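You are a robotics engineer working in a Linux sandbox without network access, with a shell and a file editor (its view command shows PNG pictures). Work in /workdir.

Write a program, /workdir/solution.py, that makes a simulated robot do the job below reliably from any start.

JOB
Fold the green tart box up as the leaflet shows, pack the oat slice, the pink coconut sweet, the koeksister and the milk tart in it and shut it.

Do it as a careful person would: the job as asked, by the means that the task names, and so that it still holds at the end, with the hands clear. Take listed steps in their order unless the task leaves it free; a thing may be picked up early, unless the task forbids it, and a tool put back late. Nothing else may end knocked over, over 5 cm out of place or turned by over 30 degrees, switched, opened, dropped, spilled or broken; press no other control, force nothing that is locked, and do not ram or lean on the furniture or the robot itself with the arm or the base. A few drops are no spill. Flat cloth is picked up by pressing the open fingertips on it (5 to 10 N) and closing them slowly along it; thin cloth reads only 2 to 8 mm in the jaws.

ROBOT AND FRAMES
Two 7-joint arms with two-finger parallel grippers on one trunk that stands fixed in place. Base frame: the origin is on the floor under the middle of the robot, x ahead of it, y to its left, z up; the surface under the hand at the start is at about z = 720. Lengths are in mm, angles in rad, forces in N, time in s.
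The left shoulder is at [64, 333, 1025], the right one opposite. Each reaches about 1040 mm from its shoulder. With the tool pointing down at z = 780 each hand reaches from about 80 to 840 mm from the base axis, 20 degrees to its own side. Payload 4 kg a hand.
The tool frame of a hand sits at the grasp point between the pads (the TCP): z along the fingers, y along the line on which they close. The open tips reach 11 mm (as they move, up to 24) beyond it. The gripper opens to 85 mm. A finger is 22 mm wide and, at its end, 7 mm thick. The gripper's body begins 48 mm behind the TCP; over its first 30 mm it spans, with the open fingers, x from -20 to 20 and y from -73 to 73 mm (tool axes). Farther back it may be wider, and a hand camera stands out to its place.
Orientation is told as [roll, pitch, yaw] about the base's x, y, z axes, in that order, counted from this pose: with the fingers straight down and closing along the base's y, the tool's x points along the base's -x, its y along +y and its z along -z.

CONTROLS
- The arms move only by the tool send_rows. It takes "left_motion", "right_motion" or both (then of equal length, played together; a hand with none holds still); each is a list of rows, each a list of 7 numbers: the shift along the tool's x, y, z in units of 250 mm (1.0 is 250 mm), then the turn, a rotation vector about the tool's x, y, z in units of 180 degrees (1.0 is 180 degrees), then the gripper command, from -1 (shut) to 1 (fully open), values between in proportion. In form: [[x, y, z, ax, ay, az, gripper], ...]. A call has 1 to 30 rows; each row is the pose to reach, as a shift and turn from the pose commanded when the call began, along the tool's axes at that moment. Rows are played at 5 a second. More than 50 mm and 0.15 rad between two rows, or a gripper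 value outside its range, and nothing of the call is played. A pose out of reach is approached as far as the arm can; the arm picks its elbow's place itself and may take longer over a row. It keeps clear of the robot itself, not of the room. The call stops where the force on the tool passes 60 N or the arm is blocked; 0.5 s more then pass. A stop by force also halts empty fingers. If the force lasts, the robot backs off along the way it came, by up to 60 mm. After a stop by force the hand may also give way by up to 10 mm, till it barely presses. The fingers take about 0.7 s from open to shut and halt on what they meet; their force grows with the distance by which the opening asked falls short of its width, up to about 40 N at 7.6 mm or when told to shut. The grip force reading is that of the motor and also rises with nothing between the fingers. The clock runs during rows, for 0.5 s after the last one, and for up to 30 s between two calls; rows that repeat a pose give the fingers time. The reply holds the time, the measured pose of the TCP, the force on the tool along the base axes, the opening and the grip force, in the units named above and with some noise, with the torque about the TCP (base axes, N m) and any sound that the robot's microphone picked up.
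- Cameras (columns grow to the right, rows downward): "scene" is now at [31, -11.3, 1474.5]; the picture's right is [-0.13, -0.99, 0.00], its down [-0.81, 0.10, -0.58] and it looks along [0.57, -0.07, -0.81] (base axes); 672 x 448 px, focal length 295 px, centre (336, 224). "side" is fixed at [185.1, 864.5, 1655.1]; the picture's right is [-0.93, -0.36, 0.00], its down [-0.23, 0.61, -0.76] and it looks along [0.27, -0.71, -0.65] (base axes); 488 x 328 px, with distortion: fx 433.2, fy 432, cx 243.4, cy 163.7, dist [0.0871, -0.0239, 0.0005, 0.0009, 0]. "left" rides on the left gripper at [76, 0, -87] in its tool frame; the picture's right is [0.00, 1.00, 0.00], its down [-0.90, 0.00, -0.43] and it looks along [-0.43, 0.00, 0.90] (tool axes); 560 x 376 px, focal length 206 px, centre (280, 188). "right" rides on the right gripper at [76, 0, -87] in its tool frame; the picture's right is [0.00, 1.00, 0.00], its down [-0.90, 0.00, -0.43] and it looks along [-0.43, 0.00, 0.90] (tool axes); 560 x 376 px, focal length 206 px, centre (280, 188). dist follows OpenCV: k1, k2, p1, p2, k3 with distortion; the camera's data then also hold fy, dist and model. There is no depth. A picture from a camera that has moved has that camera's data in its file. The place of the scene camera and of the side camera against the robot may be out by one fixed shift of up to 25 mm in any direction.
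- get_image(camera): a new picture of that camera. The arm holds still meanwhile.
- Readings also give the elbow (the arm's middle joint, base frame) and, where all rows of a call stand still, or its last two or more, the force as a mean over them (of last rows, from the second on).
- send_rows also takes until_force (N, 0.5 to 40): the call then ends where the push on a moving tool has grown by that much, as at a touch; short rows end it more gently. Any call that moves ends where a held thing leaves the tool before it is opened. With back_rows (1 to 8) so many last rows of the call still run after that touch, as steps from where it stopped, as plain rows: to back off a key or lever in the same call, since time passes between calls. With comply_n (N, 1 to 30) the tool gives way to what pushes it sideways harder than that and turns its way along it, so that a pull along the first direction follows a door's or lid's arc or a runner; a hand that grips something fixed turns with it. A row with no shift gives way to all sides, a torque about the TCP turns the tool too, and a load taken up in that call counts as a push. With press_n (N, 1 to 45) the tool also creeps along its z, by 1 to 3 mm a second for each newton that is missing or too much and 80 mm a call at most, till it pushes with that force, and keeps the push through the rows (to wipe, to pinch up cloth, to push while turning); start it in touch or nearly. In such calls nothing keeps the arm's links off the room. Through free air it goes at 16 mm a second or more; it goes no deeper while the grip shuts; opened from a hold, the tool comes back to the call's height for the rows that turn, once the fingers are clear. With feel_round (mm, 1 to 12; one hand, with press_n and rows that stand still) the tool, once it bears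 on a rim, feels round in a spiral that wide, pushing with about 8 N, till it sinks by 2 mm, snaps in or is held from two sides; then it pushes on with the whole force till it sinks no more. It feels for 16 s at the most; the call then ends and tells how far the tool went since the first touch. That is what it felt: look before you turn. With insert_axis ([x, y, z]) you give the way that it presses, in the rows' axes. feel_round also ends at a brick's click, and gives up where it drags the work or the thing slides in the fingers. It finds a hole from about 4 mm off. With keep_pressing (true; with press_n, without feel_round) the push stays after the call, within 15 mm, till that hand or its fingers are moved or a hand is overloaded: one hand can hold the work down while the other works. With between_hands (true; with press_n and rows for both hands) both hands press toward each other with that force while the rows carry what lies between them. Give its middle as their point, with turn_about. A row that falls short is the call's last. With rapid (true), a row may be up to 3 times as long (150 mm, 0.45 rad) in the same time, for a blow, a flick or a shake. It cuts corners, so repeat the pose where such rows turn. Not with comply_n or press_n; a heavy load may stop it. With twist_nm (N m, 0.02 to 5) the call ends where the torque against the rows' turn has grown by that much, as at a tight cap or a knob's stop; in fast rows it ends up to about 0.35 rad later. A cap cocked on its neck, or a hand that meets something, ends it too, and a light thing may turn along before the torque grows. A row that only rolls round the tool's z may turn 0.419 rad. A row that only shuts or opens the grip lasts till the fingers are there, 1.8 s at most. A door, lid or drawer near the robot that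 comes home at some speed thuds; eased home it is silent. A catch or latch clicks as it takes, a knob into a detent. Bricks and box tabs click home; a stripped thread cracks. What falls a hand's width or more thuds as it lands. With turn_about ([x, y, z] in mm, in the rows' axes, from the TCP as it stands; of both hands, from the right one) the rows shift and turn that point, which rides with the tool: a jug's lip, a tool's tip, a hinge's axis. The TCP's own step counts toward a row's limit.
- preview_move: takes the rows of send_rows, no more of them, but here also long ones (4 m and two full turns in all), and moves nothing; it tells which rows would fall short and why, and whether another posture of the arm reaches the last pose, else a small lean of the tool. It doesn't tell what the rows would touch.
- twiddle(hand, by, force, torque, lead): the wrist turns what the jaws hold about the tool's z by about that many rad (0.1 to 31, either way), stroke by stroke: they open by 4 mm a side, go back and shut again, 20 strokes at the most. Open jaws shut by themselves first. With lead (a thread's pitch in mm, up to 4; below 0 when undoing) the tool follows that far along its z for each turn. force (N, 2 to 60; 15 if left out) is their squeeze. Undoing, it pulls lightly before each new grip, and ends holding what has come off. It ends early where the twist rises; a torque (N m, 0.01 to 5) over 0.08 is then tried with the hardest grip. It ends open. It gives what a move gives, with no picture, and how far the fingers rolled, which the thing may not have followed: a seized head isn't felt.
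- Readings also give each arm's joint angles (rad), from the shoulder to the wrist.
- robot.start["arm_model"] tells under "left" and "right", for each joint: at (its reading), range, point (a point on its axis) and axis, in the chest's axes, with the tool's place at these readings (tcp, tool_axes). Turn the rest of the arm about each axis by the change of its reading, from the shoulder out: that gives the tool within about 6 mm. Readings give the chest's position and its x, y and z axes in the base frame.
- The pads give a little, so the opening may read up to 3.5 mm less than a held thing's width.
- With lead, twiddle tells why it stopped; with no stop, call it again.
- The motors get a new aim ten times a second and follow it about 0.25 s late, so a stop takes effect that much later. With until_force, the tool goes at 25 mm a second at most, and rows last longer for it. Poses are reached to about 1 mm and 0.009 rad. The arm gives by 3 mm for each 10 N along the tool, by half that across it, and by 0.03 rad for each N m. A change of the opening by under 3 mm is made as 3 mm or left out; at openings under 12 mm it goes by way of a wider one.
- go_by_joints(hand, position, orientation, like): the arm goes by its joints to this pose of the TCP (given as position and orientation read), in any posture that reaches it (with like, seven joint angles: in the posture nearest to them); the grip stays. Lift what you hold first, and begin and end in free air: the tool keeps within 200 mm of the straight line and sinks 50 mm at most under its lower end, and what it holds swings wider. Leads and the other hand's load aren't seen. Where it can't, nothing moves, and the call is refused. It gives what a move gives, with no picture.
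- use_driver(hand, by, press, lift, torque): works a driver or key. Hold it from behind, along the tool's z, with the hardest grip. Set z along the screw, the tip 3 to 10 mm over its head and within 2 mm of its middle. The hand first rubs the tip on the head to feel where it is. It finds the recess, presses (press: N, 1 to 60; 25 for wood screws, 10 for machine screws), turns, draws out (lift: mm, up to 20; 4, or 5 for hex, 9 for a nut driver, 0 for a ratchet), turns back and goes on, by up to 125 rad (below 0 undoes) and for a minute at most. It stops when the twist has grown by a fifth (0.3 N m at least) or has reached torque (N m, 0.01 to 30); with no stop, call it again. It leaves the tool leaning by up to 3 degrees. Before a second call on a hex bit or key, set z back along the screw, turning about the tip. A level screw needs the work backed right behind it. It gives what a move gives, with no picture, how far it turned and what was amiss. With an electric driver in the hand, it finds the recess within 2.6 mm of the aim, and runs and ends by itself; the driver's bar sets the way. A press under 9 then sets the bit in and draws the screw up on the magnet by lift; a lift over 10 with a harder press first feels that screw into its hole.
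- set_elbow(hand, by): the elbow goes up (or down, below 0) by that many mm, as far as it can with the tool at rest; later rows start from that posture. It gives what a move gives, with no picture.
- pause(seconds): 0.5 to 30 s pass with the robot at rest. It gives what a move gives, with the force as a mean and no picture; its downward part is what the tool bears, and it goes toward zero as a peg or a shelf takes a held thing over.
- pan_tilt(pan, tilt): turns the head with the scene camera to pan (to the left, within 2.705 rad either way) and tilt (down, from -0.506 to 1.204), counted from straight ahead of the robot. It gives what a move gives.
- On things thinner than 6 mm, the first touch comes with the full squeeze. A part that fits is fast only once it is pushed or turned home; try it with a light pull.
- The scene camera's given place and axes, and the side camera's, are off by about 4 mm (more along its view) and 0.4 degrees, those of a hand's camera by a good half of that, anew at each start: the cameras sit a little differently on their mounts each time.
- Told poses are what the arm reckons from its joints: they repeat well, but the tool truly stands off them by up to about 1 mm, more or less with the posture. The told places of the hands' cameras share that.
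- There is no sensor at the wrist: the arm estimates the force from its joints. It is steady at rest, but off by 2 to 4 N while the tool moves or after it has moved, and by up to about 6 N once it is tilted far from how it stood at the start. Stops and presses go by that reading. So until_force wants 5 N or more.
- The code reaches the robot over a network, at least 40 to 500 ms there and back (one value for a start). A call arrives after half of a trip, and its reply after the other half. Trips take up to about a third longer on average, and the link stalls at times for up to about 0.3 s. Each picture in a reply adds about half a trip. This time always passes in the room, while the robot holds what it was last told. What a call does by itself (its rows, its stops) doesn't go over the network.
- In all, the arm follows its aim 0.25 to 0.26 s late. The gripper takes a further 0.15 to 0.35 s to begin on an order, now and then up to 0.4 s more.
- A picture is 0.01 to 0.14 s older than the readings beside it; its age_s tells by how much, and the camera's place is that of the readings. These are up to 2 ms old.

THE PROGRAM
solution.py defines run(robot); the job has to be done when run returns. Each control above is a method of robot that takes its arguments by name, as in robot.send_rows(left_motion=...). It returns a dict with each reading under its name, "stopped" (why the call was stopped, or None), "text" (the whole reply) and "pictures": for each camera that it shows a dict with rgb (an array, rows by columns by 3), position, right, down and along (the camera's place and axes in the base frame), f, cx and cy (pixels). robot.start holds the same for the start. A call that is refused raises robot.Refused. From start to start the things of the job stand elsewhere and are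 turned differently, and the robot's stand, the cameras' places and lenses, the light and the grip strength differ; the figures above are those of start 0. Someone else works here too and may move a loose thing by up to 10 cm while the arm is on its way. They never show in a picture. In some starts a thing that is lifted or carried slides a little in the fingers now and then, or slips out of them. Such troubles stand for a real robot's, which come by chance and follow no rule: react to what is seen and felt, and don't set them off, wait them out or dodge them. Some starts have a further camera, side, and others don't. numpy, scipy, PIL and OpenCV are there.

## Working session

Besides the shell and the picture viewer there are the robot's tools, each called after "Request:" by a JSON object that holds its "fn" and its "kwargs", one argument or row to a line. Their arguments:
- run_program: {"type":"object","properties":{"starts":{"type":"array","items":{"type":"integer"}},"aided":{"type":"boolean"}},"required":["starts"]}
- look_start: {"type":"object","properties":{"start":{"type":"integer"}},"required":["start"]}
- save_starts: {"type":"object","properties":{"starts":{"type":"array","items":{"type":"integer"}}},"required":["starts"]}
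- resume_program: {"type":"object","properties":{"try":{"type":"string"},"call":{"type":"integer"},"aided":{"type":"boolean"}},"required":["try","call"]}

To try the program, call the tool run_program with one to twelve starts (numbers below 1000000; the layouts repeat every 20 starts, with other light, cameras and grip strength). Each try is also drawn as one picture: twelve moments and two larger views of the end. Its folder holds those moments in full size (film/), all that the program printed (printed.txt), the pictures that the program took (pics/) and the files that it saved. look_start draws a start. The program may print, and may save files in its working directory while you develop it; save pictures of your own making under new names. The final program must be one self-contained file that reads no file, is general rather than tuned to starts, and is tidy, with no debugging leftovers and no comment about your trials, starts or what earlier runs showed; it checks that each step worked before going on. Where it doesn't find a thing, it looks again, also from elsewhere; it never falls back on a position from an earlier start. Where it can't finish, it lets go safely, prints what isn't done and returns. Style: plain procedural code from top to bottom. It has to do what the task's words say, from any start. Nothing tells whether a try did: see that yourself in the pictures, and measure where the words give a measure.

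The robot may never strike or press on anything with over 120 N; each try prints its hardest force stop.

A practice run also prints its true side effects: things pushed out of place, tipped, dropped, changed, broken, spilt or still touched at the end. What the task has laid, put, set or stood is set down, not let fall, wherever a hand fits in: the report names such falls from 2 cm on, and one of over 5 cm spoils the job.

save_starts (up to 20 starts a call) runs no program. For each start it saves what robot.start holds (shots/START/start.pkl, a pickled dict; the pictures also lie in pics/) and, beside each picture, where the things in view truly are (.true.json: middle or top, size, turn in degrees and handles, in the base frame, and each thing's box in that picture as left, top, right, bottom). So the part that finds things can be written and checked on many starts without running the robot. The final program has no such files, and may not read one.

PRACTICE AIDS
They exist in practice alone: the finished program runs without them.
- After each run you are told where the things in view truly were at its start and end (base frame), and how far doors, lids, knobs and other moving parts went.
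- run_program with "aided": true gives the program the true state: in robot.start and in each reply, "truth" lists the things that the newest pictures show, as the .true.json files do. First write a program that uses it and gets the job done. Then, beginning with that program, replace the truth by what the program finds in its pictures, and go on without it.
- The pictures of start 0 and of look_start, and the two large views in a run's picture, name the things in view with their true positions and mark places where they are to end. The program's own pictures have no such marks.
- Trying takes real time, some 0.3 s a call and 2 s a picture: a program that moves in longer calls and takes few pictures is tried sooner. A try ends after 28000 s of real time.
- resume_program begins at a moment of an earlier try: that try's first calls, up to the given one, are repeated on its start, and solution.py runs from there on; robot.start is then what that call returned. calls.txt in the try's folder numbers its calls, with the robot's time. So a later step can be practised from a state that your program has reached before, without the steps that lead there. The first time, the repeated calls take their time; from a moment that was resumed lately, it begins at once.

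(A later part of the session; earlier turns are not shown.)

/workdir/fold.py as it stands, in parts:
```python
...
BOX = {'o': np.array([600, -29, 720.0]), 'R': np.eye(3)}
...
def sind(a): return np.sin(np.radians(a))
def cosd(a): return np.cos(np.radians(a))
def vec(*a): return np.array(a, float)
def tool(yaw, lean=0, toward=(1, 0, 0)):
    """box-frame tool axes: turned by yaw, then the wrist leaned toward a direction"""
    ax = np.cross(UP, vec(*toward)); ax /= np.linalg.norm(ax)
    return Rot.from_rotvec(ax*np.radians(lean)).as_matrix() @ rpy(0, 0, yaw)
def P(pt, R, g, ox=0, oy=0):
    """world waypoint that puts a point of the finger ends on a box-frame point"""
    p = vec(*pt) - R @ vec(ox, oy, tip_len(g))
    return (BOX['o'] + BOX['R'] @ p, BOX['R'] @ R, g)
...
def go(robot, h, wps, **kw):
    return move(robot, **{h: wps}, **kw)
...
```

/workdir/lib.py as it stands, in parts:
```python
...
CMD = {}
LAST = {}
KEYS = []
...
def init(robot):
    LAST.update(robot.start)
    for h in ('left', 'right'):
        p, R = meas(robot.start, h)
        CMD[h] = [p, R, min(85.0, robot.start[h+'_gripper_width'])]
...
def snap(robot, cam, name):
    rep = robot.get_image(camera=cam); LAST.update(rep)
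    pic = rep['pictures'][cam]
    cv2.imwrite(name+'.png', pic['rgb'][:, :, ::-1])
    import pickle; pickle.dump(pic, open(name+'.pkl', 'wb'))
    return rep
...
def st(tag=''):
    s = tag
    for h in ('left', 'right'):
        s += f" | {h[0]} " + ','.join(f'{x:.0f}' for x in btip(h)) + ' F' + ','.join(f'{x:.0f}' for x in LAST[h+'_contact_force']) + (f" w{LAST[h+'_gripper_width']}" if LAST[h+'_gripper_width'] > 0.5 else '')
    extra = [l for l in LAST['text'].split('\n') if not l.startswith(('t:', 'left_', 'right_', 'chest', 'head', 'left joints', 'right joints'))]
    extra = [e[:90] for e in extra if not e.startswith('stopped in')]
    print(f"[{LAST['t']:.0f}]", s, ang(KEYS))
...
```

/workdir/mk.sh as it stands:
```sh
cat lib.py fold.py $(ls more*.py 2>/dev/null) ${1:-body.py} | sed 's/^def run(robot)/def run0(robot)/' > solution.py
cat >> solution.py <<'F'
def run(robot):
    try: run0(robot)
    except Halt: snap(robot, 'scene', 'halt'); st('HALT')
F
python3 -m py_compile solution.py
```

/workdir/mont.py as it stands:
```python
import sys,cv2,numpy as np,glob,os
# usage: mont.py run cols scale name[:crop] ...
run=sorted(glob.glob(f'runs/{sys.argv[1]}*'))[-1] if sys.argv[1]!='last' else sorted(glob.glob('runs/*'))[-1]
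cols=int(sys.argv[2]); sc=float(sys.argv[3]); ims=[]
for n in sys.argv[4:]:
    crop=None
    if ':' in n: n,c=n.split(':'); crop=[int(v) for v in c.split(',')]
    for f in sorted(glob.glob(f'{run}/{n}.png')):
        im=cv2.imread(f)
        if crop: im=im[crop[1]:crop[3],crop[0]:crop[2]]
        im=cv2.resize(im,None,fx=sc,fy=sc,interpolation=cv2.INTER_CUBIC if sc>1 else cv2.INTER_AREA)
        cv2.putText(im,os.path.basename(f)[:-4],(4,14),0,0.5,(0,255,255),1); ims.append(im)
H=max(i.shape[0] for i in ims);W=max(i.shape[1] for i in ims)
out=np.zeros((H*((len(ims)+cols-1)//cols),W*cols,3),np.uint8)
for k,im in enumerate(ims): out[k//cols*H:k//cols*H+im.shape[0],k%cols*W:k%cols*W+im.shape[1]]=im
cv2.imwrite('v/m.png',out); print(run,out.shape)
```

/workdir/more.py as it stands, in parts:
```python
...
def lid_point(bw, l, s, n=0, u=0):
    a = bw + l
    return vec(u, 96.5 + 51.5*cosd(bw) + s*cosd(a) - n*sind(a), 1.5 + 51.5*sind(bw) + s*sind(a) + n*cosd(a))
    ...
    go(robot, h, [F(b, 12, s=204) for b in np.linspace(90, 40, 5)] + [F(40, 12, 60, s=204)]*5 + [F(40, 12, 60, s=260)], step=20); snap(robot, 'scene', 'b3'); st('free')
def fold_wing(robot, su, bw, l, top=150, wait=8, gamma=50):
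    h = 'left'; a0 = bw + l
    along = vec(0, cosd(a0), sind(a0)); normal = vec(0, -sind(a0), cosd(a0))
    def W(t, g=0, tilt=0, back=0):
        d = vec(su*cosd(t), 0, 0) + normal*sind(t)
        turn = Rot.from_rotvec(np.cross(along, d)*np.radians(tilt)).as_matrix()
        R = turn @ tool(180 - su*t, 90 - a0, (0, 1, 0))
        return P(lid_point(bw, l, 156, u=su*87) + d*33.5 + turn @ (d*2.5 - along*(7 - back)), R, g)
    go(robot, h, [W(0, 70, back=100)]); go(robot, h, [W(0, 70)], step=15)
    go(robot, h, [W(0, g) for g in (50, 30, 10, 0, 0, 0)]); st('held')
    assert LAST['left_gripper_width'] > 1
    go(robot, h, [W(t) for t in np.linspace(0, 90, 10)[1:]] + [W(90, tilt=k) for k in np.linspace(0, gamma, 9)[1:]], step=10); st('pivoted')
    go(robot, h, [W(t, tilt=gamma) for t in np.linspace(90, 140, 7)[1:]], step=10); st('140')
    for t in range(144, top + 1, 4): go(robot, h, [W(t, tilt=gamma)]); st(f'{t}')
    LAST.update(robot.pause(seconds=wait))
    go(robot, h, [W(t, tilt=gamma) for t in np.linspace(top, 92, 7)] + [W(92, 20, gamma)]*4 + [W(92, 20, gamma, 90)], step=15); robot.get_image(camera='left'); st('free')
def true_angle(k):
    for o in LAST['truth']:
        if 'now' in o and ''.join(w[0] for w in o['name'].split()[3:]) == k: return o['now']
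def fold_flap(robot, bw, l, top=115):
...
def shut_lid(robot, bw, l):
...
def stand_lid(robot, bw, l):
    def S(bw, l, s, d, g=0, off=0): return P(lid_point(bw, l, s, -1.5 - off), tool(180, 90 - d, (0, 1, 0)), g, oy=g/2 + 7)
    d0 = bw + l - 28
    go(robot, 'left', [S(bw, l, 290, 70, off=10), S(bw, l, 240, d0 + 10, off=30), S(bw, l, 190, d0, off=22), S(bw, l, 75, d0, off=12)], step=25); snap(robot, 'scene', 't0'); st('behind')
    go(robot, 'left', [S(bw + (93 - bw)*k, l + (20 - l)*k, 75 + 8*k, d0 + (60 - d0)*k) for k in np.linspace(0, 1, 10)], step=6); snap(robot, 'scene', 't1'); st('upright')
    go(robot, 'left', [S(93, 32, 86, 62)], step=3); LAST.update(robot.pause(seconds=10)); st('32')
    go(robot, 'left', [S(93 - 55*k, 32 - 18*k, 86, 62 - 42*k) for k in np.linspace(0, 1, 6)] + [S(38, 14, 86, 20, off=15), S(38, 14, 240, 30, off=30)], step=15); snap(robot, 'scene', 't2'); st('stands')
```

Request:
{"fn": "run_program", "kwargs": {
  "starts": [0,3,8,12],
  "aided": true
}}

```text
start 0: the program ran to its end; ended at 54 s after 16 calls; force stops 0; side effects: tart box is still touched; picture: runs/041_start0/film.png
truly, at the start (base frame, mm): green tart box middle [600.0, -29.0, 721.0], turned 0.0 degrees; oat slice middle [558.0, -349.0, 739.0], turned -110.0 degrees; green tart box inside top [600.0, -27.0, 723.0], turned 0.0 degrees; pink coconut sweet middle [494.0, -332.0, 740.0], turned -98.0 degrees; koeksister middle [619.0, -366.0, 740.0], turned -101.0 degrees; milk tart middle [687.0, -385.0, 740.0], turned -105.0 degrees; green tart box left side middle [483.0, -29.0, 721.0], turned to 0.0 degrees (shut 90.0, open 0.0); green tart box left back ear middle [483.0, 93.0, 721.0], turned to 0.0 degrees (shut 90.0, open 0.0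); green tart box left front ear middle [483.0, -151.0, 721.0], turned to -0.0 degrees (shut 90.0, open 0.0); cake board middle [592.0, -359.0, 725.0], turned -105.0 degrees; green tart box back wall middle [600.0, 93.0, 721.0], turned to -0.0 degrees (shut 90.0, open 0.0); green tart box left lid wing middle [493.0, 214.0, 721.0], turned to 0.0 degrees (shut 90.0, open 0.0); green tart box front wall middle [600.0, -151.0, 721.0], turned to -0.0 degrees (shut 90.0, open 0.0); green tart box inner wall middle [600.0, -208.0, 721.0], turned to 0.0 degrees (shut 90.0, open 0.0); green tart box wall top middle [600.0, -180.0, 721.0], turned to -0.0 degrees (shut 90.0, open 0.0); right curtain middle [257.0, -535.0, 1430.0], slid to 480.9 (shut 0.0, open 566.0)
truly, at the end (base frame, mm): green tart box middle [599.0, -30.0, 721.0], turned 0.0 degrees; oat slice middle [558.0, -349.0, 739.0], turned -110.0 degrees; green tart box inside top [599.0, -28.0, 723.0], turned 0.0 degrees; pink coconut sweet middle [494.0, -332.0, 740.0], turned -98.0 degrees; koeksister middle [619.0, -366.0, 740.0], turned -101.0 degrees; milk tart middle [687.0, -385.0, 740.0], turned -105.0 degrees; green tart box left side middle [482.0, -29.0, 722.0], turned to 0.0 degrees (shut 90.0, open 0.0); green tart box right side middle [695.0, -30.0, 747.0], turned to 81.3 degrees (shut 90.0, open 0.0); green tart box right front ear middle [694.0, -153.0, 747.0], turned to -1.1 degrees (shut 90.0, open 0.0); green tart box front wall middle [598.0, -152.0, 722.0], turned to 0.0 degrees (shut 90.0, open 0.0); green tart box left front ear middle [481.0, -151.0, 722.0], turned to 0.0 degrees (shut 90.0, open 0.0); green tart box wall top middle [598.0, -181.0, 722.0], turned to -0.0 degrees (shut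 90.0, open 0.0); green tart box inner wall middle [598.0, -209.0, 722.0], turned to -0.0 degrees (shut 90.0, open 0.0); green tart box back wall middle [600.0, 93.0, 721.0], turned to 0.0 degrees (shut 90.0, open 0.0); green tart box left back ear middle [483.0, 93.0, 722.0], turned to 0.0 degrees (shut 90.0, open 0.0); green tart box right back ear middle [696.0, 92.0, 747.0], turned to -1.1 degrees (shut 90.0, open 0.0)
truly, parts that move: green tart box left side turns from 90 (shut) to 0 (open) degrees: 0 at the start, 0 to 0 on the way, 0 at the end; green tart box left back ear turns from 90 (shut) to 0 (open) degrees: 0 at the start, 0 to 0 on the way, 0 at the end; green tart box left front ear turns from 90 (shut) to 0 (open) degrees: -0 at the start, -0 to -0 on the way, 0 at the end; green tart box back wall turns from 90 (shut) to 0 (open) degrees: -0 at the start, -0 to -0 on the way, 0 at the end; green tart box left lid wing turns from 90 (shut) to 0 (open) degrees: 0 at the start, 0 to 0 on the way, 0 at the end; green tart box front wall turns from 90 (shut) to 0 (open) degrees: -0 at the start, -0 to -0 on the way, 0 at the end; green tart box inner wall turns from 90 (shut) to 0 (open) degrees: 0 at the start, 0 to 0 on the way, -0 at the end; green tart box wall top turns from 90 (shut) to 0 (open) degrees: -0 at the start, -0 to -0 on the way, -0 at the end
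[18] pushed  r 98,-52,5 F18,2,2 w85.6 box 599,-29,721 y0 t0 rs=3
[23] lifted  r 82,-52,39 F12,0,6 w85.6 box 599,-29,721 y0 t0 rs=45
[49] waited  r 47,-50,30 F2,-0,7 w30.5 box 599,-30,721 y0 t0 rs=137
[54] end  r 108,-50,76 F-0,0,2 w30.0 box 599,-30,721 y0 t0 rs=81

start 3: the program ran to its end; ended at 57 s after 16 calls; force stops 0; side effects: tart box is still touched; picture: runs/041_start3/film.png
truly, at the start (base frame, mm): green tart box middle [600.0, -29.0, 721.0], turned 0.0 degrees; oat slice middle [565.0, -355.0, 739.0], turned -98.0 degrees; green tart box inside top [600.0, -27.0, 723.0], turned 0.0 degrees; pink coconut sweet middle [499.0, -352.0, 740.0], turned -86.0 degrees; koeksister middle [629.0, -359.0, 740.0], turned -89.0 degrees; milk tart middle [699.0, -363.0, 740.0], turned -93.0 degrees; green tart box left side middle [483.0, -29.0, 721.0], turned to 0.0 degrees (shut 90.0, open 0.0); green tart box left back ear middle [483.0, 93.0, 721.0], turned to 0.0 degrees (shut 90.0, open 0.0); green tart box left front ear middle [483.0, -151.0, 721.0], turned to -0.0 degrees (shut 90.0, open 0.0); green tart box left lid wing middle [493.0, 214.0, 721.0], turned to 0.0 degrees (shut 90.0, open 0.0); green tart box back wall middle [600.0, 94.0, 721.0], turned to -0.0 degrees (shut 90.0, open 0.0); cake board middle [601.0, -357.0, 725.0], turned -93.0 degrees; green tart box front wall middle [600.0, -151.0, 721.0], turned to -0.0 degrees (shut 90.0, open 0.0); green tart box wall top middle [600.0, -180.0, 721.0], turned to -0.0 degrees (shut 90.0, open 0.0); green tart box lid middle [600.0, 211.0, 721.0], turned to 0.0 degrees (shut 90.0, open 0.0); right curtain middle [257.0, -535.0, 1430.0], slid to 480.9 (shut 0.0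, open 566.0)
truly, at the end (base frame, mm): green tart box middle [599.0, -30.0, 721.0], turned 0.0 degrees; oat slice middle [565.0, -355.0, 739.0], turned -98.0 degrees; green tart box inside top [599.0, -28.0, 723.0], turned 0.0 degrees; pink coconut sweet middle [499.0, -352.0, 740.0], turned -86.0 degrees; koeksister middle [629.0, -359.0, 740.0], turned -89.0 degrees; milk tart middle [699.0, -363.0, 740.0], turned -93.0 degrees; green tart box left side middle [482.0, -29.0, 721.0], turned to 0.0 degrees (shut 90.0, open 0.0); green tart box right side middle [695.0, -30.0, 747.0], turned to 81.2 degrees (shut 90.0, open 0.0); green tart box right front ear middle [695.0, -153.0, 747.0], turned to -1.2 degrees (shut 90.0, open 0.0); green tart box front wall middle [599.0, -152.0, 721.0], turned to 0.0 degrees (shut 90.0, open 0.0); green tart box left front ear middle [482.0, -151.0, 722.0], turned to 0.0 degrees (shut 90.0, open 0.0); green tart box wall top middle [599.0, -181.0, 722.0], turned to -0.0 degrees (shut 90.0, open 0.0); green tart box inner wall middle [598.0, -209.0, 722.0], turned to -0.0 degrees (shut 90.0, open 0.0); green tart box back wall middle [600.0, 93.0, 721.0], turned to 0.0 degrees (shut 90.0, open 0.0); green tart box left back ear middle [483.0, 93.0, 721.0], turned to 0.0 degrees (shut 90.0, open 0.0); green tart box right back ear middle [696.0, 91.0, 747.0], turned to -1.2 degrees (shut 90.0, open 0.0)
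truly, parts that move: green tart box left side turns from 90 (shut) to 0 (open) degrees: 0 at the start, 0 to 0 on the way, 0 at the end; green tart box left back ear turns from 90 (shut) to 0 (open) degrees: 0 at the start, 0 to 0 on the way, 0 at the end; green tart box left front ear turns from 90 (shut) to 0 (open) degrees: -0 at the start, -0 to -0 on the way, 0 at the end; green tart box left lid wing turns from 90 (shut) to 0 (open) degrees: 0 at the start, 0 to 0 on the way, 0 at the end; green tart box back wall turns from 90 (shut) to 0 (open) degrees: -0 at the start, -0 to -0 on the way, 0 at the end; green tart box front wall turns from 90 (shut) to 0 (open) degrees: -0 at the start, -0 to -0 on the way, 0 at the end; green tart box wall top turns from 90 (shut) to 0 (open) degrees: -0 at the start, -0 to -0 on the way, -0 at the end; green tart box lid turns from 90 (shut) to 0 (open) degrees: 0 at the start, 0 to 0 on the way, 0 at the end
[22] pushed  r 98,-52,4 F18,2,1 w85.6 box 600,-29,721 y0 t0 rs=2
[26] lifted  r 83,-52,38 F11,-0,4 w85.6 box 600,-30,721 y0 t0 rs=46
[53] waited  r 47,-51,29 F4,1,8 w31.2 box 599,-30,721 y0 t0 rs=136
[57] end  r 107,-51,77 F0,1,-0 w30.4 box 599,-30,721 y0 t0 rs=81

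start 8: the program ran to its end; ended at 56 s after 16 calls; force stops 0; side effects: tart box is still touched; picture: runs/041_start8/film.png
truly, at the start (base frame, mm): green tart box middle [600.0, -29.0, 721.0], turned 0.0 degrees; oat slice middle [560.0, -361.0, 739.0], turned -96.0 degrees; green tart box inside top [600.0, -27.0, 723.0], turned 0.0 degrees; pink coconut sweet middle [494.0, -360.0, 740.0], turned -84.0 degrees; koeksister middle [624.0, -362.0, 740.0], turned -87.0 degrees; milk tart middle [694.0, -364.0, 740.0], turned -91.0 degrees; green tart box left back ear middle [483.0, 93.0, 721.0], turned to 0.0 degrees (shut 90.0, open 0.0); green tart box left side middle [483.0, -29.0, 721.0], turned to 0.0 degrees (shut 90.0, open 0.0); cake board middle [596.0, -362.0, 725.0], turned -91.0 degrees; green tart box back wall middle [600.0, 93.0, 721.0], turned to -0.0 degrees (shut 90.0, open 0.0); green tart box left lid wing middle [493.0, 214.0, 721.0], turned to 0.0 degrees (shut 90.0, open 0.0); green tart box lid middle [600.0, 210.0, 721.0], turned to 0.0 degrees (shut 90.0, open 0.0); green tart box left front ear middle [483.0, -151.0, 721.0], turned to -0.0 degrees (shut 90.0, open 0.0); green tart box inner wall middle [600.0, -208.0, 721.0], turned to 0.0 degrees (shut 90.0, open 0.0); green tart box front wall middle [600.0, -151.0, 721.0], turned to -0.0 degrees (shut 90.0, open 0.0); green tart box right back ear middle [717.0, 93.0, 721.0], turned to 0.0 degrees (shut 90.0, open 0.0)
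truly, at the end (base frame, mm): green tart box middle [598.0, -30.0, 721.0], turned -1.0 degrees; oat slice middle [560.0, -361.0, 739.0], turned -96.0 degrees; green tart box inside top [598.0, -28.0, 723.0], turned -1.0 degrees; pink coconut sweet middle [494.0, -360.0, 740.0], turned -84.0 degrees; koeksister middle [624.0, -362.0, 740.0], turned -87.0 degrees; milk tart middle [694.0, -364.0, 740.0], turned -91.0 degrees; green tart box left side middle [481.0, -28.0, 722.0], turned to 0.0 degrees (shut 90.0, open 0.0); green tart box right side middle [694.0, -30.0, 747.0], turned to 81.2 degrees (shut 90.0, open 0.0); green tart box right front ear middle [693.0, -153.0, 747.0], turned to -1.1 degrees (shut 90.0, open 0.0); green tart box front wall middle [597.0, -152.0, 722.0], turned to 0.0 degrees (shut 90.0, open 0.0); green tart box left front ear middle [480.0, -151.0, 722.0], turned to 0.0 degrees (shut 90.0, open 0.0); green tart box wall top middle [597.0, -181.0, 722.0], turned to -0.0 degrees (shut 90.0, open 0.0); green tart box back wall middle [599.0, 93.0, 721.0], turned to 0.0 degrees (shut 90.0, open 0.0); green tart box inner wall middle [596.0, -209.0, 722.0], turned to -0.0 degrees (shut 90.0, open 0.0); green tart box left back ear middle [482.0, 93.0, 722.0], turned to 0.0 degrees (shut 90.0, open 0.0); green tart box right back ear middle [695.0, 91.0, 747.0], turned to -1.1 degrees (shut 90.0, open 0.0)
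truly, parts that move: green tart box left back ear turns from 90 (shut) to 0 (open) degrees: 0 at the start, 0 to 0 on the way, 0 at the end; green tart box left side turns from 90 (shut) to 0 (open) degrees: 0 at the start, 0 to 0 on the way, 0 at the end; green tart box back wall turns from 90 (shut) to 0 (open) degrees: -0 at the start, -0 to -0 on the way, 0 at the end; green tart box left lid wing turns from 90 (shut) to 0 (open) degrees: 0 at the start, 0 to 0 on the way, 0 at the end; green tart box lid turns from 90 (shut) to 0 (open) degrees: 0 at the start, 0 to 0 on the way, 0 at the end; green tart box left front ear turns from 90 (shut) to 0 (open) degrees: -0 at the start, -0 to -0 on the way, 0 at the end; green tart box inner wall turns from 90 (shut) to 0 (open) degrees: 0 at the start, 0 to 0 on the way, -0 at the end; green tart box front wall turns from 90 (shut) to 0 (open) degrees: -0 at the start, -0 to 0.1 on the way, 0 at the end
[20] pushed  r 97,-52,5 F19,2,1 w85.7 box 598,-29,721 y-1 t0 rs=2
[24] lifted  r 82,-52,39 F14,0,5 w85.7 box 598,-29,721 y-1 t0 rs=45
[51] waited  r 46,-49,30 F2,-1,8 w30.8 box 598,-30,721 y-1 t0 rs=136
[55] end  r 107,-50,78 F2,-0,-1 w30.4 box 598,-30,721 y-1 t0 rs=81

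start 12: the program ran to its end; ended at 55 s after 16 calls; force stops 0; side effects: tart box is still touched; picture: runs/041_start12/film.png
truly, at the start (base frame, mm): green tart box middle [600.0, -29.0, 721.0], turned 0.0 degrees; oat slice middle [566.0, -357.0, 739.0], turned -94.0 degrees; green tart box inside top [600.0, -27.0, 723.0], turned 0.0 degrees; pink coconut sweet middle [500.0, -359.0, 740.0], turned -82.0 degrees; koeksister middle [629.0, -356.0, 740.0], turned -85.0 degrees; milk tart middle [699.0, -354.0, 740.0], turned -89.0 degrees; cake board middle [602.0, -357.0, 725.0], turned -89.0 degrees; green tart box left back ear middle [483.0, 93.0, 721.0], turned to 0.0 degrees (shut 90.0, open 0.0); green tart box left side middle [483.0, -29.0, 721.0], turned to 0.0 degrees (shut 90.0, open 0.0); green tart box left lid wing middle [493.0, 214.0, 721.0], turned to 0.0 degrees (shut 90.0, open 0.0); green tart box left front ear middle [483.0, -151.0, 721.0], turned to -0.0 degrees (shut 90.0, open 0.0); green tart box back wall middle [600.0, 93.0, 721.0], turned to -0.0 degrees (shut 90.0, open 0.0); green tart box inner wall middle [600.0, -208.0, 721.0], turned to 0.0 degrees (shut 90.0, open 0.0); green tart box wall top middle [600.0, -180.0, 721.0], turned to -0.0 degrees (shut 90.0, open 0.0); green tart box lid middle [600.0, 210.0, 721.0], turned to 0.0 degrees (shut 90.0, open 0.0); green tart box front wall middle [600.0, -151.0, 721.0], turned to -0.0 degrees (shut 90.0, open 0.0)
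truly, at the end (base frame, mm): green tart box middle [598.0, -30.0, 721.0], turned -1.0 degrees; oat slice middle [566.0, -357.0, 739.0], turned -94.0 degrees; green tart box inside top [598.0, -28.0, 723.0], turned -1.0 degrees; pink coconut sweet middle [500.0, -359.0, 740.0], turned -82.0 degrees; koeksister middle [629.0, -356.0, 740.0], turned -85.0 degrees; milk tart middle [699.0, -354.0, 740.0], turned -89.0 degrees; green tart box left side middle [481.0, -29.0, 722.0], turned to 0.0 degrees (shut 90.0, open 0.0); green tart box right side middle [694.0, -31.0, 747.0], turned to 80.8 degrees (shut 90.0, open 0.0); green tart box front wall middle [597.0, -152.0, 722.0], turned to 0.0 degrees (shut 90.0, open 0.0); green tart box right front ear middle [693.0, -153.0, 747.0], turned to -1.2 degrees (shut 90.0, open 0.0); green tart box left front ear middle [480.0, -151.0, 722.0], turned to 0.0 degrees (shut 90.0, open 0.0); green tart box wall top middle [597.0, -181.0, 722.0], turned to -0.0 degrees (shut 90.0, open 0.0); green tart box inner wall middle [596.0, -209.0, 722.0], turned to -0.0 degrees (shut 90.0, open 0.0); green tart box back wall middle [600.0, 92.0, 721.0], turned to 0.0 degrees (shut 90.0, open 0.0); green tart box left back ear middle [483.0, 93.0, 722.0], turned to 0.0 degrees (shut 90.0, open 0.0); green tart box right back ear middle [696.0, 91.0, 747.0], turned to -1.2 degrees (shut 90.0, open 0.0)
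truly, parts that move: green tart box left back ear turns from 90 (shut) to 0 (open) degrees: 0 at the start, 0 to 0 on the way, 0 at the end; green tart box left side turns from 90 (shut) to 0 (open) degrees: 0 at the start, 0 to 0 on the way, 0 at the end; green tart box left lid wing turns from 90 (shut) to 0 (open) degrees: 0 at the start, 0 to 0 on the way, 0 at the end; green tart box left front ear turns from 90 (shut) to 0 (open) degrees: -0 at the start, -0 to -0 on the way, 0 at the end; green tart box back wall turns from 90 (shut) to 0 (open) degrees: -0 at the start, -0 to -0 on the way, 0 at the end; green tart box inner wall turns from 90 (shut) to 0 (open) degrees: 0 at the start, 0 to 0 on the way, -0 at the end; green tart box wall top turns from 90 (shut) to 0 (open) degrees: -0 at the start, -0 to -0 on the way, -0 at the end; green tart box lid turns from 90 (shut) to 0 (open) degrees: 0 at the start, 0 to 0 on the way, 0 at the end
[19] pushed  r 97,-52,4 F16,1,3 w85.6 box 598,-30,721 y-1 t0 rs=3
[24] lifted  r 81,-52,38 F10,-2,3 w85.6 box 598,-30,721 y-1 t0 rs=46
[50] waited  r 47,-49,30 F3,0,6 w30.4 box 598,-30,721 y-1 t0 rs=136
[54] end  r 108,-50,78 F-0,0,0 w29.9 box 598,-30,721 y-1 t0 rs=81
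```

```bash
cd /workdir && python3 - <<'F'
s=open('more.py').read()
a=s.index('def fold_wing'); b=s.index('def true_angle')
s=s[:a]+'''def fold_wing(robot, su, bw, l, top=150, wait=8, gamma=50, g0=0, r=36):
    h = 'left'; a0 = bw + l
    along = vec(0, cosd(a0), sind(a0)); normal = vec(0, -sind(a0), cosd(a0))
    def W(t, g=0, tilt=0, back=0):
        d = vec(su*cosd(t), 0, 0) + normal*sind(t)
        turn = Rot.from_rotvec(np.cross(along, d)*np.radians(tilt)).as_matrix()
        R = turn @ tool(180 - su*t, 90 - a0, (0, 1, 0))
        return P(lid_point(bw, l, 156, u=su*87) + d*(r - 2.5) + turn @ (d*2.5 - along*(7 - back)), R, g)
    go(robot, h, [W(0, 70, g0, back=100)]); go(robot, h, [W(0, 70, g0)], step=15)
    go(robot, h, [W(0, g, g0) for g in (50, 30, 10, 0, 0, 0)]); st('held')
    assert LAST['left_gripper_width'] > 1
    go(robot, h, [W(t, tilt=g0) for t in np.linspace(0, 90, 10)[1:]] + [W(90, tilt=k) for k in np.linspace(g0, gamma, 5)[1:]], step=10); st('pivoted')
    go(robot, h, [W(t, tilt=gamma) for t in np.linspace(90, 140, 7)[1:]], step=10); st('140')
    for t in range(148, top + 1, 4): go(robot, h, [W(t, tilt=gamma)]); st(f'{t}')
    LAST.update(robot.pause(seconds=wait))
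    go(robot, h, [W(t, tilt=gamma) for t in np.linspace(top - 6, 98, 7)], step=15)
    go(robot, h, [W(98, 20, gamma)]*4 + [W(98, 20, gamma, 90)], step=15); LAST.update(robot.get_image(camera='left')); st('free')
'''+s[b:]
open('more.py','w').write(s)
F
cat > body.py <<'F'
def run(robot):
    init(robot); CMD['left'][2] = 60; CMD['right'][2] = 6
    BOX['R'] = Rot.from_euler('z', -0.9, degrees=True).as_matrix(); BOX['o'] = vec(602.5, -27.8, 720)
    KEYS[:] = 'bw l llw rlw lf'.split()
    fold_wing(robot, -1, 33, 12, top=160, gamma=20, g0=20)
    fold_wing(robot, 1, 33, 12, top=160, gamma=35, g0=10)
    fold_flap(robot, 32, 12, 112)
    stand_lid(robot, 30, 13)
F
sh mk.sh
```

```text
(no output)
```

Request:
{"fn": "resume_program", "kwargs": {
  "try": "036_start17",
  "call": 153,
  "aided": true
}}

```text
start 17: the program ran to its end; ended at 622 s after 44 calls; force stops 0; side effects: tart box front is still touched; tart box inner is still touched; picture: runs/042_start17/film.png
truly, at the start (base frame, mm): green tart box middle [600.0, -29.0, 721.0], turned 0.0 degrees; oat slice middle [551.0, -356.0, 739.0], turned -100.0 degrees; green tart box inside top [600.0, -27.0, 723.0], turned 0.0 degrees; pink coconut sweet middle [485.0, -350.0, 740.0], turned -88.0 degrees; koeksister middle [615.0, -362.0, 740.0], turned -91.0 degrees; milk tart middle [684.0, -368.0, 740.0], turned -95.0 degrees; green tart box left side middle [483.0, -29.0, 721.0], turned to 0.0 degrees (shut 90.0, open 0.0); green tart box back wall middle [600.0, 93.0, 721.0], turned to -0.0 degrees (shut 90.0, open 0.0); green tart box left back ear middle [483.0, 93.0, 721.0], turned to 0.0 degrees (shut 90.0, open 0.0); cake board middle [587.0, -359.0, 725.0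], turned -95.0 degrees; green tart box right side middle [717.0, -29.0, 721.0], turned to 0.0 degrees (shut 90.0, open 0.0); green tart box front wall middle [600.0, -151.0, 721.0], turned to -0.0 degrees (shut 90.0, open 0.0); green tart box right back ear middle [717.0, 93.0, 721.0], turned to 0.0 degrees (shut 90.0, open 0.0); green tart box left front ear middle [483.0, -151.0, 721.0], turned to -0.0 degrees (shut 90.0, open 0.0); green tart box lid middle [600.0, 210.0, 721.0], turned to 0.0 degrees (shut 90.0, open 0.0); green tart box left lid wing middle [493.0, 214.0, 721.0], turned to 0.0 degrees (shut 90.0, open 0.0)
truly, at the end (base frame, mm): green tart box middle [602.0, -28.0, 722.0], turned -1.0 degrees; oat slice middle [551.0, -356.0, 739.0], turned -100.0 degrees; green tart box inside top [602.0, -26.0, 723.0], turned -1.0 degrees; pink coconut sweet middle [485.0, -350.0, 740.0], turned -88.0 degrees; koeksister middle [615.0, -362.0, 740.0], turned -91.0 degrees; milk tart middle [684.0, -368.0, 740.0], turned -95.0 degrees; green tart box wall top middle [601.0, -121.0, 773.0], turned to 86.9 degrees (shut 90.0, open 0.0); green tart box inner wall middle [601.0, -118.0, 748.0], turned to 93.6 degrees (shut 90.0, open 0.0); green tart box front wall middle [601.0, -124.0, 747.0], turned to 89.7 degrees (shut 90.0, open 0.0); green tart box left front ear middle [539.0, -120.0, 747.0], turned to 89.6 degrees (shut 90.0, open 0.0); green tart box lid flap middle [605.0, 198.0, 925.0], turned to 65.4 degrees (shut 90.0, open 0.0); green tart box left side middle [511.0, -26.0, 747.0], turned to 90.9 degrees (shut 90.0, open 0.0); green tart box right side middle [693.0, -29.0, 747.0], turned to 90.8 degrees (shut 90.0, open 0.0); green tart box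 lid middle [605.0, 158.0, 832.0], turned to 14.7 degrees (shut 90.0, open 0.0); green tart box left back ear middle [541.0, 67.0, 747.0], turned to 87.8 degrees (shut 90.0, open 0.0); green tart box right lid wing middle [691.0, 142.0, 846.0], turned to 90.6 degrees (shut 90.0, open 0.0)
truly, parts that move: green tart box left side turns from 90 (shut) to 0 (open) degrees: 0 at the start, 0 to 91 on the way, 90.9 at the end; green tart box back wall turns from 90 (shut) to 0 (open) degrees: -0 at the start, -0 to 90.5 on the way, 90.5 at the end; green tart box left back ear turns from 90 (shut) to 0 (open) degrees: 0 at the start, 0 to 87.8 on the way, 87.8 at the end; green tart box right side turns from 90 (shut) to 0 (open) degrees: 0 at the start, 0 to 90.9 on the way, 90.8 at the end; green tart box front wall turns from 90 (shut) to 0 (open) degrees: -0 at the start, -0 to 90.2 on the way, 89.7 at the end; green tart box right back ear turns from 90 (shut) to 0 (open) degrees: 0 at the start, 0 to 87.4 on the way, 87.3 at the end; green tart box left front ear turns from 90 (shut) to 0 (open) degrees: -0 at the start, -0 to 89.7 on the way, 89.6 at the end; green tart box lid turns from 90 (shut) to 0 (open) degrees: 0 at the start, 0 to 34.2 on the way, 14.7 at the end
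[501] 156 | l -57,236,145 F-1,2,2 w3.6 | r 2,-93,23 F2,-3,2 w9.6 box 602,-28,722 y-1 t1 l=13 lf=-39 llw=153 rlw=0
[502] 160 | l -56,238,144 F-2,3,2 w4.4 | r 2,-94,24 F2,-3,4 w9.6 box 602,-29,724 y0 t1 l=15 lf=-40 llw=152 rlw=0
[518] free | l -78,260,240 F1,1,-0 w20.0 | r 1,-93,23 F2,-1,1 w9.6 box 602,-27,722 y-1 t0 l=12 lf=-21 llw=91
  ! [522] left hand out of reach, approached as far as the arm can: row 12 (row 12: joint 4 at its end (1 is at the shoulder); short by 14.0 mm and 0.105 rad) {'left': ([-0.237, 1.368, -0.014, 0.028, -0.745, 1.997, -0.166], [459.1, 432.0, 1110.1])}
  ! [526] left hand out of reach, approached as far as the arm can: row 1 (row 1: joint 4 at its end (1 is at the shoulder); short by 6.0 mm and 0.0 rad) {'left': ([-0.148, 1.473, 0.234, 0.038, -1.0, 1.904, 0.087], [474.1, 397.0, 1063.9])}
[526] held | l 119,239,129 F0,1,-0 w50.4 | r 1,-93,23 F2,-2,0 w9.6 box 602,-27,722 y-1 t0 l=12 lf=-21 rlw=0
[533] pivoted | l 87,219,158 F-0,-4,-1 w3.2 | r 2,-90,22 F1,2,-1 w9.6 box 602,-24,723 y-1 t1 l=20 lf=-21 llw=91 rlw=90
[537] 140 | l 62,230,149 F0,-1,-0 w2.8 | r 2,-92,22 F1,1,-2 w9.6 box 603,-26,723 y-1 t1 l=16 lf=-21 llw=91 rlw=140
[538] 148 | l 59,233,146 F1,-0,-1 w2.8 | r 2,-92,22 F2,1,-2 w9.6 box 602,-27,722 y0 t0 l=15 lf=-23 llw=91 rlw=147
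[539] 152 | l 59,235,145 F1,0,0 w3.2 | r 2,-92,24 F1,0,1 w9.6 box 603,-27,723 y-1 t1 l=15 lf=-32 llw=91 rlw=150
[540] 156 | l 58,237,144 F3,0,1 w3.6 | r 2,-93,25 F-1,-1,4 w9.6 box 604,-27,724 y-1 t2 l=15 lf=-37 llw=91 rlw=152
[542] 160 | l 57,240,144 F3,1,2 w4.4 | r 1,-94,27 F-5,-3,8 w9.6 box 605,-28,727 y-2 t3 l=15 lf=-33 llw=91 rlw=152
[557] free | l 76,239,246 F0,1,-1 w20.0 | r 1,-93,22 F3,-0,2 w9.6 box 603,-28,722 y-1 t0 l=12 lf=-21 rlw=91
[566] held | l -0,285,169 F1,3,1 w3.2 | r 1,-93,22 F3,-1,1 w9.6 box 602,-28,722 y-1 t0 l=12 lf=-1 llw=91 rlw=91
[579] over | l 0,275,141 F1,-1,1 w2.8 | r 1,-93,22 F2,1,-1 w9.6 box 603,-27,722 y-1 t0 l=10 lf=111 llw=91 rlw=91
[585] free | l -1,301,251 F1,1,1 w40.0 | r 1,-93,22 F0,-1,-2 w9.6 box 602,-28,722 y-1 t0 l=11 lf=65
[590] behind | l 1,206,62 F1,2,-0 | r 1,-93,22 F-0,-1,0 w9.6 box 602,-28,722 y-1 t0 bw=32 l=11 lf=65 llw=91 rlw=91
[601] upright | l 0,69,126 F1,2,0 | r 1,-93,21 F-1,-2,-2 w9.6 box 602,-28,722 y-1 t0 bw=90 l=24 lf=65 llw=91 rlw=91
[614] 32 | l 0,52,121 F1,4,-0 | r 1,-93,21 F1,-3,-2 w9.6 box 602,-28,722 y-1 t0 bw=90 l=34 lf=65 llw=91 rlw=91
[621] stands | l -0,313,196 F1,1,-1 | r 1,-93,21 F0,-3,-1 w9.6 box 602,-28,722 y-1 t0 l=15 lf=65 rlw=91
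```

```bash
cd /workdir && cp body.py body_wing.py && cat > body.py <<'F'
def run(robot):
    init(robot); CMD['left'][2] = 0; CMD['right'][2] = 6
    BOX['R'] = Rot.from_euler('z', -0.9, degrees=True).as_matrix(); BOX['o'] = vec(602.3, -27.9, 720)
    KEYS[:] = 'bw l llw rlw lf'.split()
    shut_lid(robot, 46, 15)
F
sh mk.sh; tail -1 runs/042_start17/calls.txt
```

```text
197 621.2 s get_image
```

Request:
{"fn": "resume_program", "kwargs": {
  "try": "042_start17",
  "call": 197,
  "aided": true
}}

```text
start 17: the program ran to its end; ended at 687 s after 29 calls; force stops 0; side effects: none; picture: runs/043_start17/film.png
truly, at the start (base frame, mm): green tart box middle [600.0, -29.0, 721.0], turned 0.0 degrees; oat slice middle [551.0, -356.0, 739.0], turned -100.0 degrees; green tart box inside top [600.0, -27.0, 723.0], turned 0.0 degrees; pink coconut sweet middle [485.0, -350.0, 740.0], turned -88.0 degrees; koeksister middle [615.0, -362.0, 740.0], turned -91.0 degrees; milk tart middle [684.0, -368.0, 740.0], turned -95.0 degrees; green tart box left side middle [483.0, -29.0, 721.0], turned to 0.0 degrees (shut 90.0, open 0.0); green tart box back wall middle [600.0, 93.0, 721.0], turned to -0.0 degrees (shut 90.0, open 0.0); green tart box left back ear middle [483.0, 93.0, 721.0], turned to 0.0 degrees (shut 90.0, open 0.0); cake board middle [587.0, -359.0, 725.0], turned -95.0 degrees; green tart box right side middle [717.0, -29.0, 721.0], turned to 0.0 degrees (shut 90.0, open 0.0); green tart box front wall middle [600.0, -151.0, 721.0], turned to -0.0 degrees (shut 90.0, open 0.0); green tart box right back ear middle [717.0, 93.0, 721.0], turned to 0.0 degrees (shut 90.0, open 0.0); green tart box left front ear middle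 [483.0, -151.0, 721.0], turned to -0.0 degrees (shut 90.0, open 0.0); green tart box lid middle [600.0, 210.0, 721.0], turned to 0.0 degrees (shut 90.0, open 0.0); green tart box left lid wing middle [493.0, 214.0, 721.0], turned to 0.0 degrees (shut 90.0, open 0.0)
truly, at the end (base frame, mm): green tart box middle [603.0, -32.0, 721.0], turned -1.0 degrees; oat slice middle [551.0, -356.0, 739.0], turned -100.0 degrees; green tart box inside top [603.0, -31.0, 723.0], turned -1.0 degrees; pink coconut sweet middle [485.0, -350.0, 740.0], turned -88.0 degrees; koeksister middle [615.0, -362.0, 740.0], turned -91.0 degrees; milk tart middle [684.0, -368.0, 740.0], turned -95.0 degrees; green tart box back wall middle [604.0, 65.0, 747.0], turned to 87.1 degrees (shut 90.0, open 0.0); green tart box lid flap middle [601.0, -117.0, 768.0], turned to 90.3 degrees (shut 90.0, open 0.0); green tart box wall top middle [601.0, -126.0, 773.0], turned to 85.3 degrees (shut 90.0, open 0.0); green tart box left back ear middle [542.0, 62.0, 747.0], turned to 89.5 degrees (shut 90.0, open 0.0); green tart box inner wall middle [601.0, -122.0, 748.0], turned to 93.9 degrees (shut 90.0, open 0.0); green tart box right back ear middle [667.0, 60.0, 747.0], turned to 89.5 degrees (shut 90.0, open 0.0); green tart box front wall middle [601.0, -129.0, 747.0], turned to 89.5 degrees (shut 90.0, open 0.0); green tart box lid middle [603.0, -25.0, 781.0], turned to 87.7 degrees (shut 90.0, open 0.0); green tart box right lid wing middle [690.0, -31.0, 761.0], turned to 89.8 degrees (shut 90.0, open 0.0); green tart box left lid wing middle [516.0, -28.0, 761.0], turned to 89.7 degrees (shut 90.0, open 0.0)
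truly, parts that move: green tart box left side turns from 90 (shut) to 0 (open) degrees: 0 at the start, 0 to 91 on the way, 90.9 at the end; green tart box back wall turns from 90 (shut) to 0 (open) degrees: -0 at the start, -0 to 90.5 on the way, 87.1 at the end; green tart box left back ear turns from 90 (shut) to 0 (open) degrees: 0 at the start, 0 to 90.1 on the way, 89.5 at the end; green tart box right side turns from 90 (shut) to 0 (open) degrees: 0 at the start, 0 to 90.9 on the way, 90.8 at the end; green tart box front wall turns from 90 (shut) to 0 (open) degrees: -0 at the start, -0 to 90.5 on the way, 89.5 at the end; green tart box right back ear turns from 90 (shut) to 0 (open) degrees: 0 at the start, 0 to 90.1 on the way, 89.5 at the end; green tart box left front ear turns from 90 (shut) to 0 (open) degrees: -0 at the start, -0 to 90 on the way, 89.6 at the end; green tart box lid turns from 90 (shut) to 0 (open) degrees: 0 at the start, 0 to 87.7 on the way, 87.7 at the end
[318.9, -165.1, 1312.1]
   glide right [310.1, -90.0, 1264.1]
   glide right [318.1, -143.9, 1301.0]
   glide right [366.0, -283.1, 1310.0]
[641] behind | l -2,169,60 F1,2,-2 | r 0,-108,29 F-1,-2,-2 box 602,-28,721 y-1 t0 bw=41 l=14 llw=90 rlw=90
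[647] upright | l -2,94,88 F2,3,1 | r 0,-108,29 F-1,-3,-2 box 603,-28,722 y-1 t0 bw=86 l=19 llw=90 rlw=90
[650] 35 | l -2,74,87 F1,6,1 | r 1,-109,29 F-1,-5,-2 box 603,-29,724 y-1 t2 bw=90 l=35 llw=90 rlw=90
[653] 58 | l -2,56,77 F1,3,0 | r 0,-108,29 F-1,-4,-0 box 603,-30,721 y-1 t0 bw=90 l=59 lf=66 llw=90
[660] 72 | l -2,79,52 F0,1,3 w60.4 | r 0,-108,29 F-0,-1,-1 box 603,-28,721 y-1 t0 bw=90 l=72 lf=66 llw=90
[662] backed | l -2,75,54 F-0,1,2 w52.0 | r 0,-108,29 F-1,-2,-1 box 603,-28,721 y-1 t0 bw=90 l=72 lf=66 llw=90 rlw=90
[667] at flap | l -2,75,54 F-0,1,1 w51.6 | r 1,-116,91 F-1,-1,-2 box 603,-28,721 y-1 t0 bw=90 l=73 lf=66 llw=90 rlw=90
[672] tucked | l -1,77,54 F-0,4,2 w52.0 | r 1,-89,82 F2,-6,0 box 603,-28,721 y-1 t0 bw=86 l=78 lf=104 llw=90 rlw=90
[677] entered | l -2,75,47 F1,6,4 w52.0 | r 0,-92,56 F2,-7,-2 box 603,-29,721 y-1 t0 bw=87 l=85 lf=106 llw=90 rlw=90
[682] caught | l -1,73,47 F1,2,4 w50.0 | r -0,-65,105 F1,-3,-1 box 603,-32,721 y-1 t0 bw=87 l=86 lf=91 llw=90 rlw=90
  ! [686] stopped in row 12 (left hand): the held thing left the tool; the commanded pose is now the measured one 
[686] HALT | l -2,73,45 F1,1,1 w49.6 | r 0,-66,70 F-0,-3,1 box 603,-32,721 y-1 t0 bw=87 l=88 lf=90 llw=90 rlw=90
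```

```bash
cd /workdir; python3 mont.py 043 3 2.2 c2:230,130,430,290 c4:230,130,430,290 c6:230,130,430,290 halt:230,130,430,290; tail -2 runs/043_start17/calls.txt; cat > body.py <<'F'
def run(robot):
    init(robot); CMD['left'][2] = 50; CMD['right'][2] = 0
    BOX['R'] = Rot.from_euler('z', -0.9, degrees=True).as_matrix(); BOX['o'] = vec(602.8, -32, 720)
    KEYS[:] = 'bw l lf wt'.split()
    def N(v, z, lean): return P((0, v, z), tool(90, lean, (0, -1, 0)), 0, ox=-11)
    go(robot, 'right', [N(-50, 62, 0), N(-50, 56, 0)], step=3); st('56')
    go(robot, 'right', [N(-50, 53, 0)]*2, step=3); st('53')
    go(robot, 'right', [N(-50, 50, 0)]*2, step=3); st('50')
    go(robot, 'right', [N(-50, 46, 0)]*2, step=3); st('46')
    p, R, g = CMD['left']
    go(robot, 'left', [(p, R, 62)]*4 + [(p - R[:, 2]*90, R, 62)], step=15); snap(robot, 'left', 'e1'); st('left off')
    LAST.update(robot.pause(seconds=10))
    go(robot, 'right', [N(-50, 60, 0), N(-90, 150, 10)], step=6); snap(robot, 'scene', 'e2'); st('off')
    LAST.update(robot.pause(seconds=30)); snap(robot, 'scene', 'e3'); st('end')
F
sh mk.sh
```

```text
runs/043_start17 (704, 1320, 3)
225 686.1 s send_rows
226 686.4 s get_image
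```

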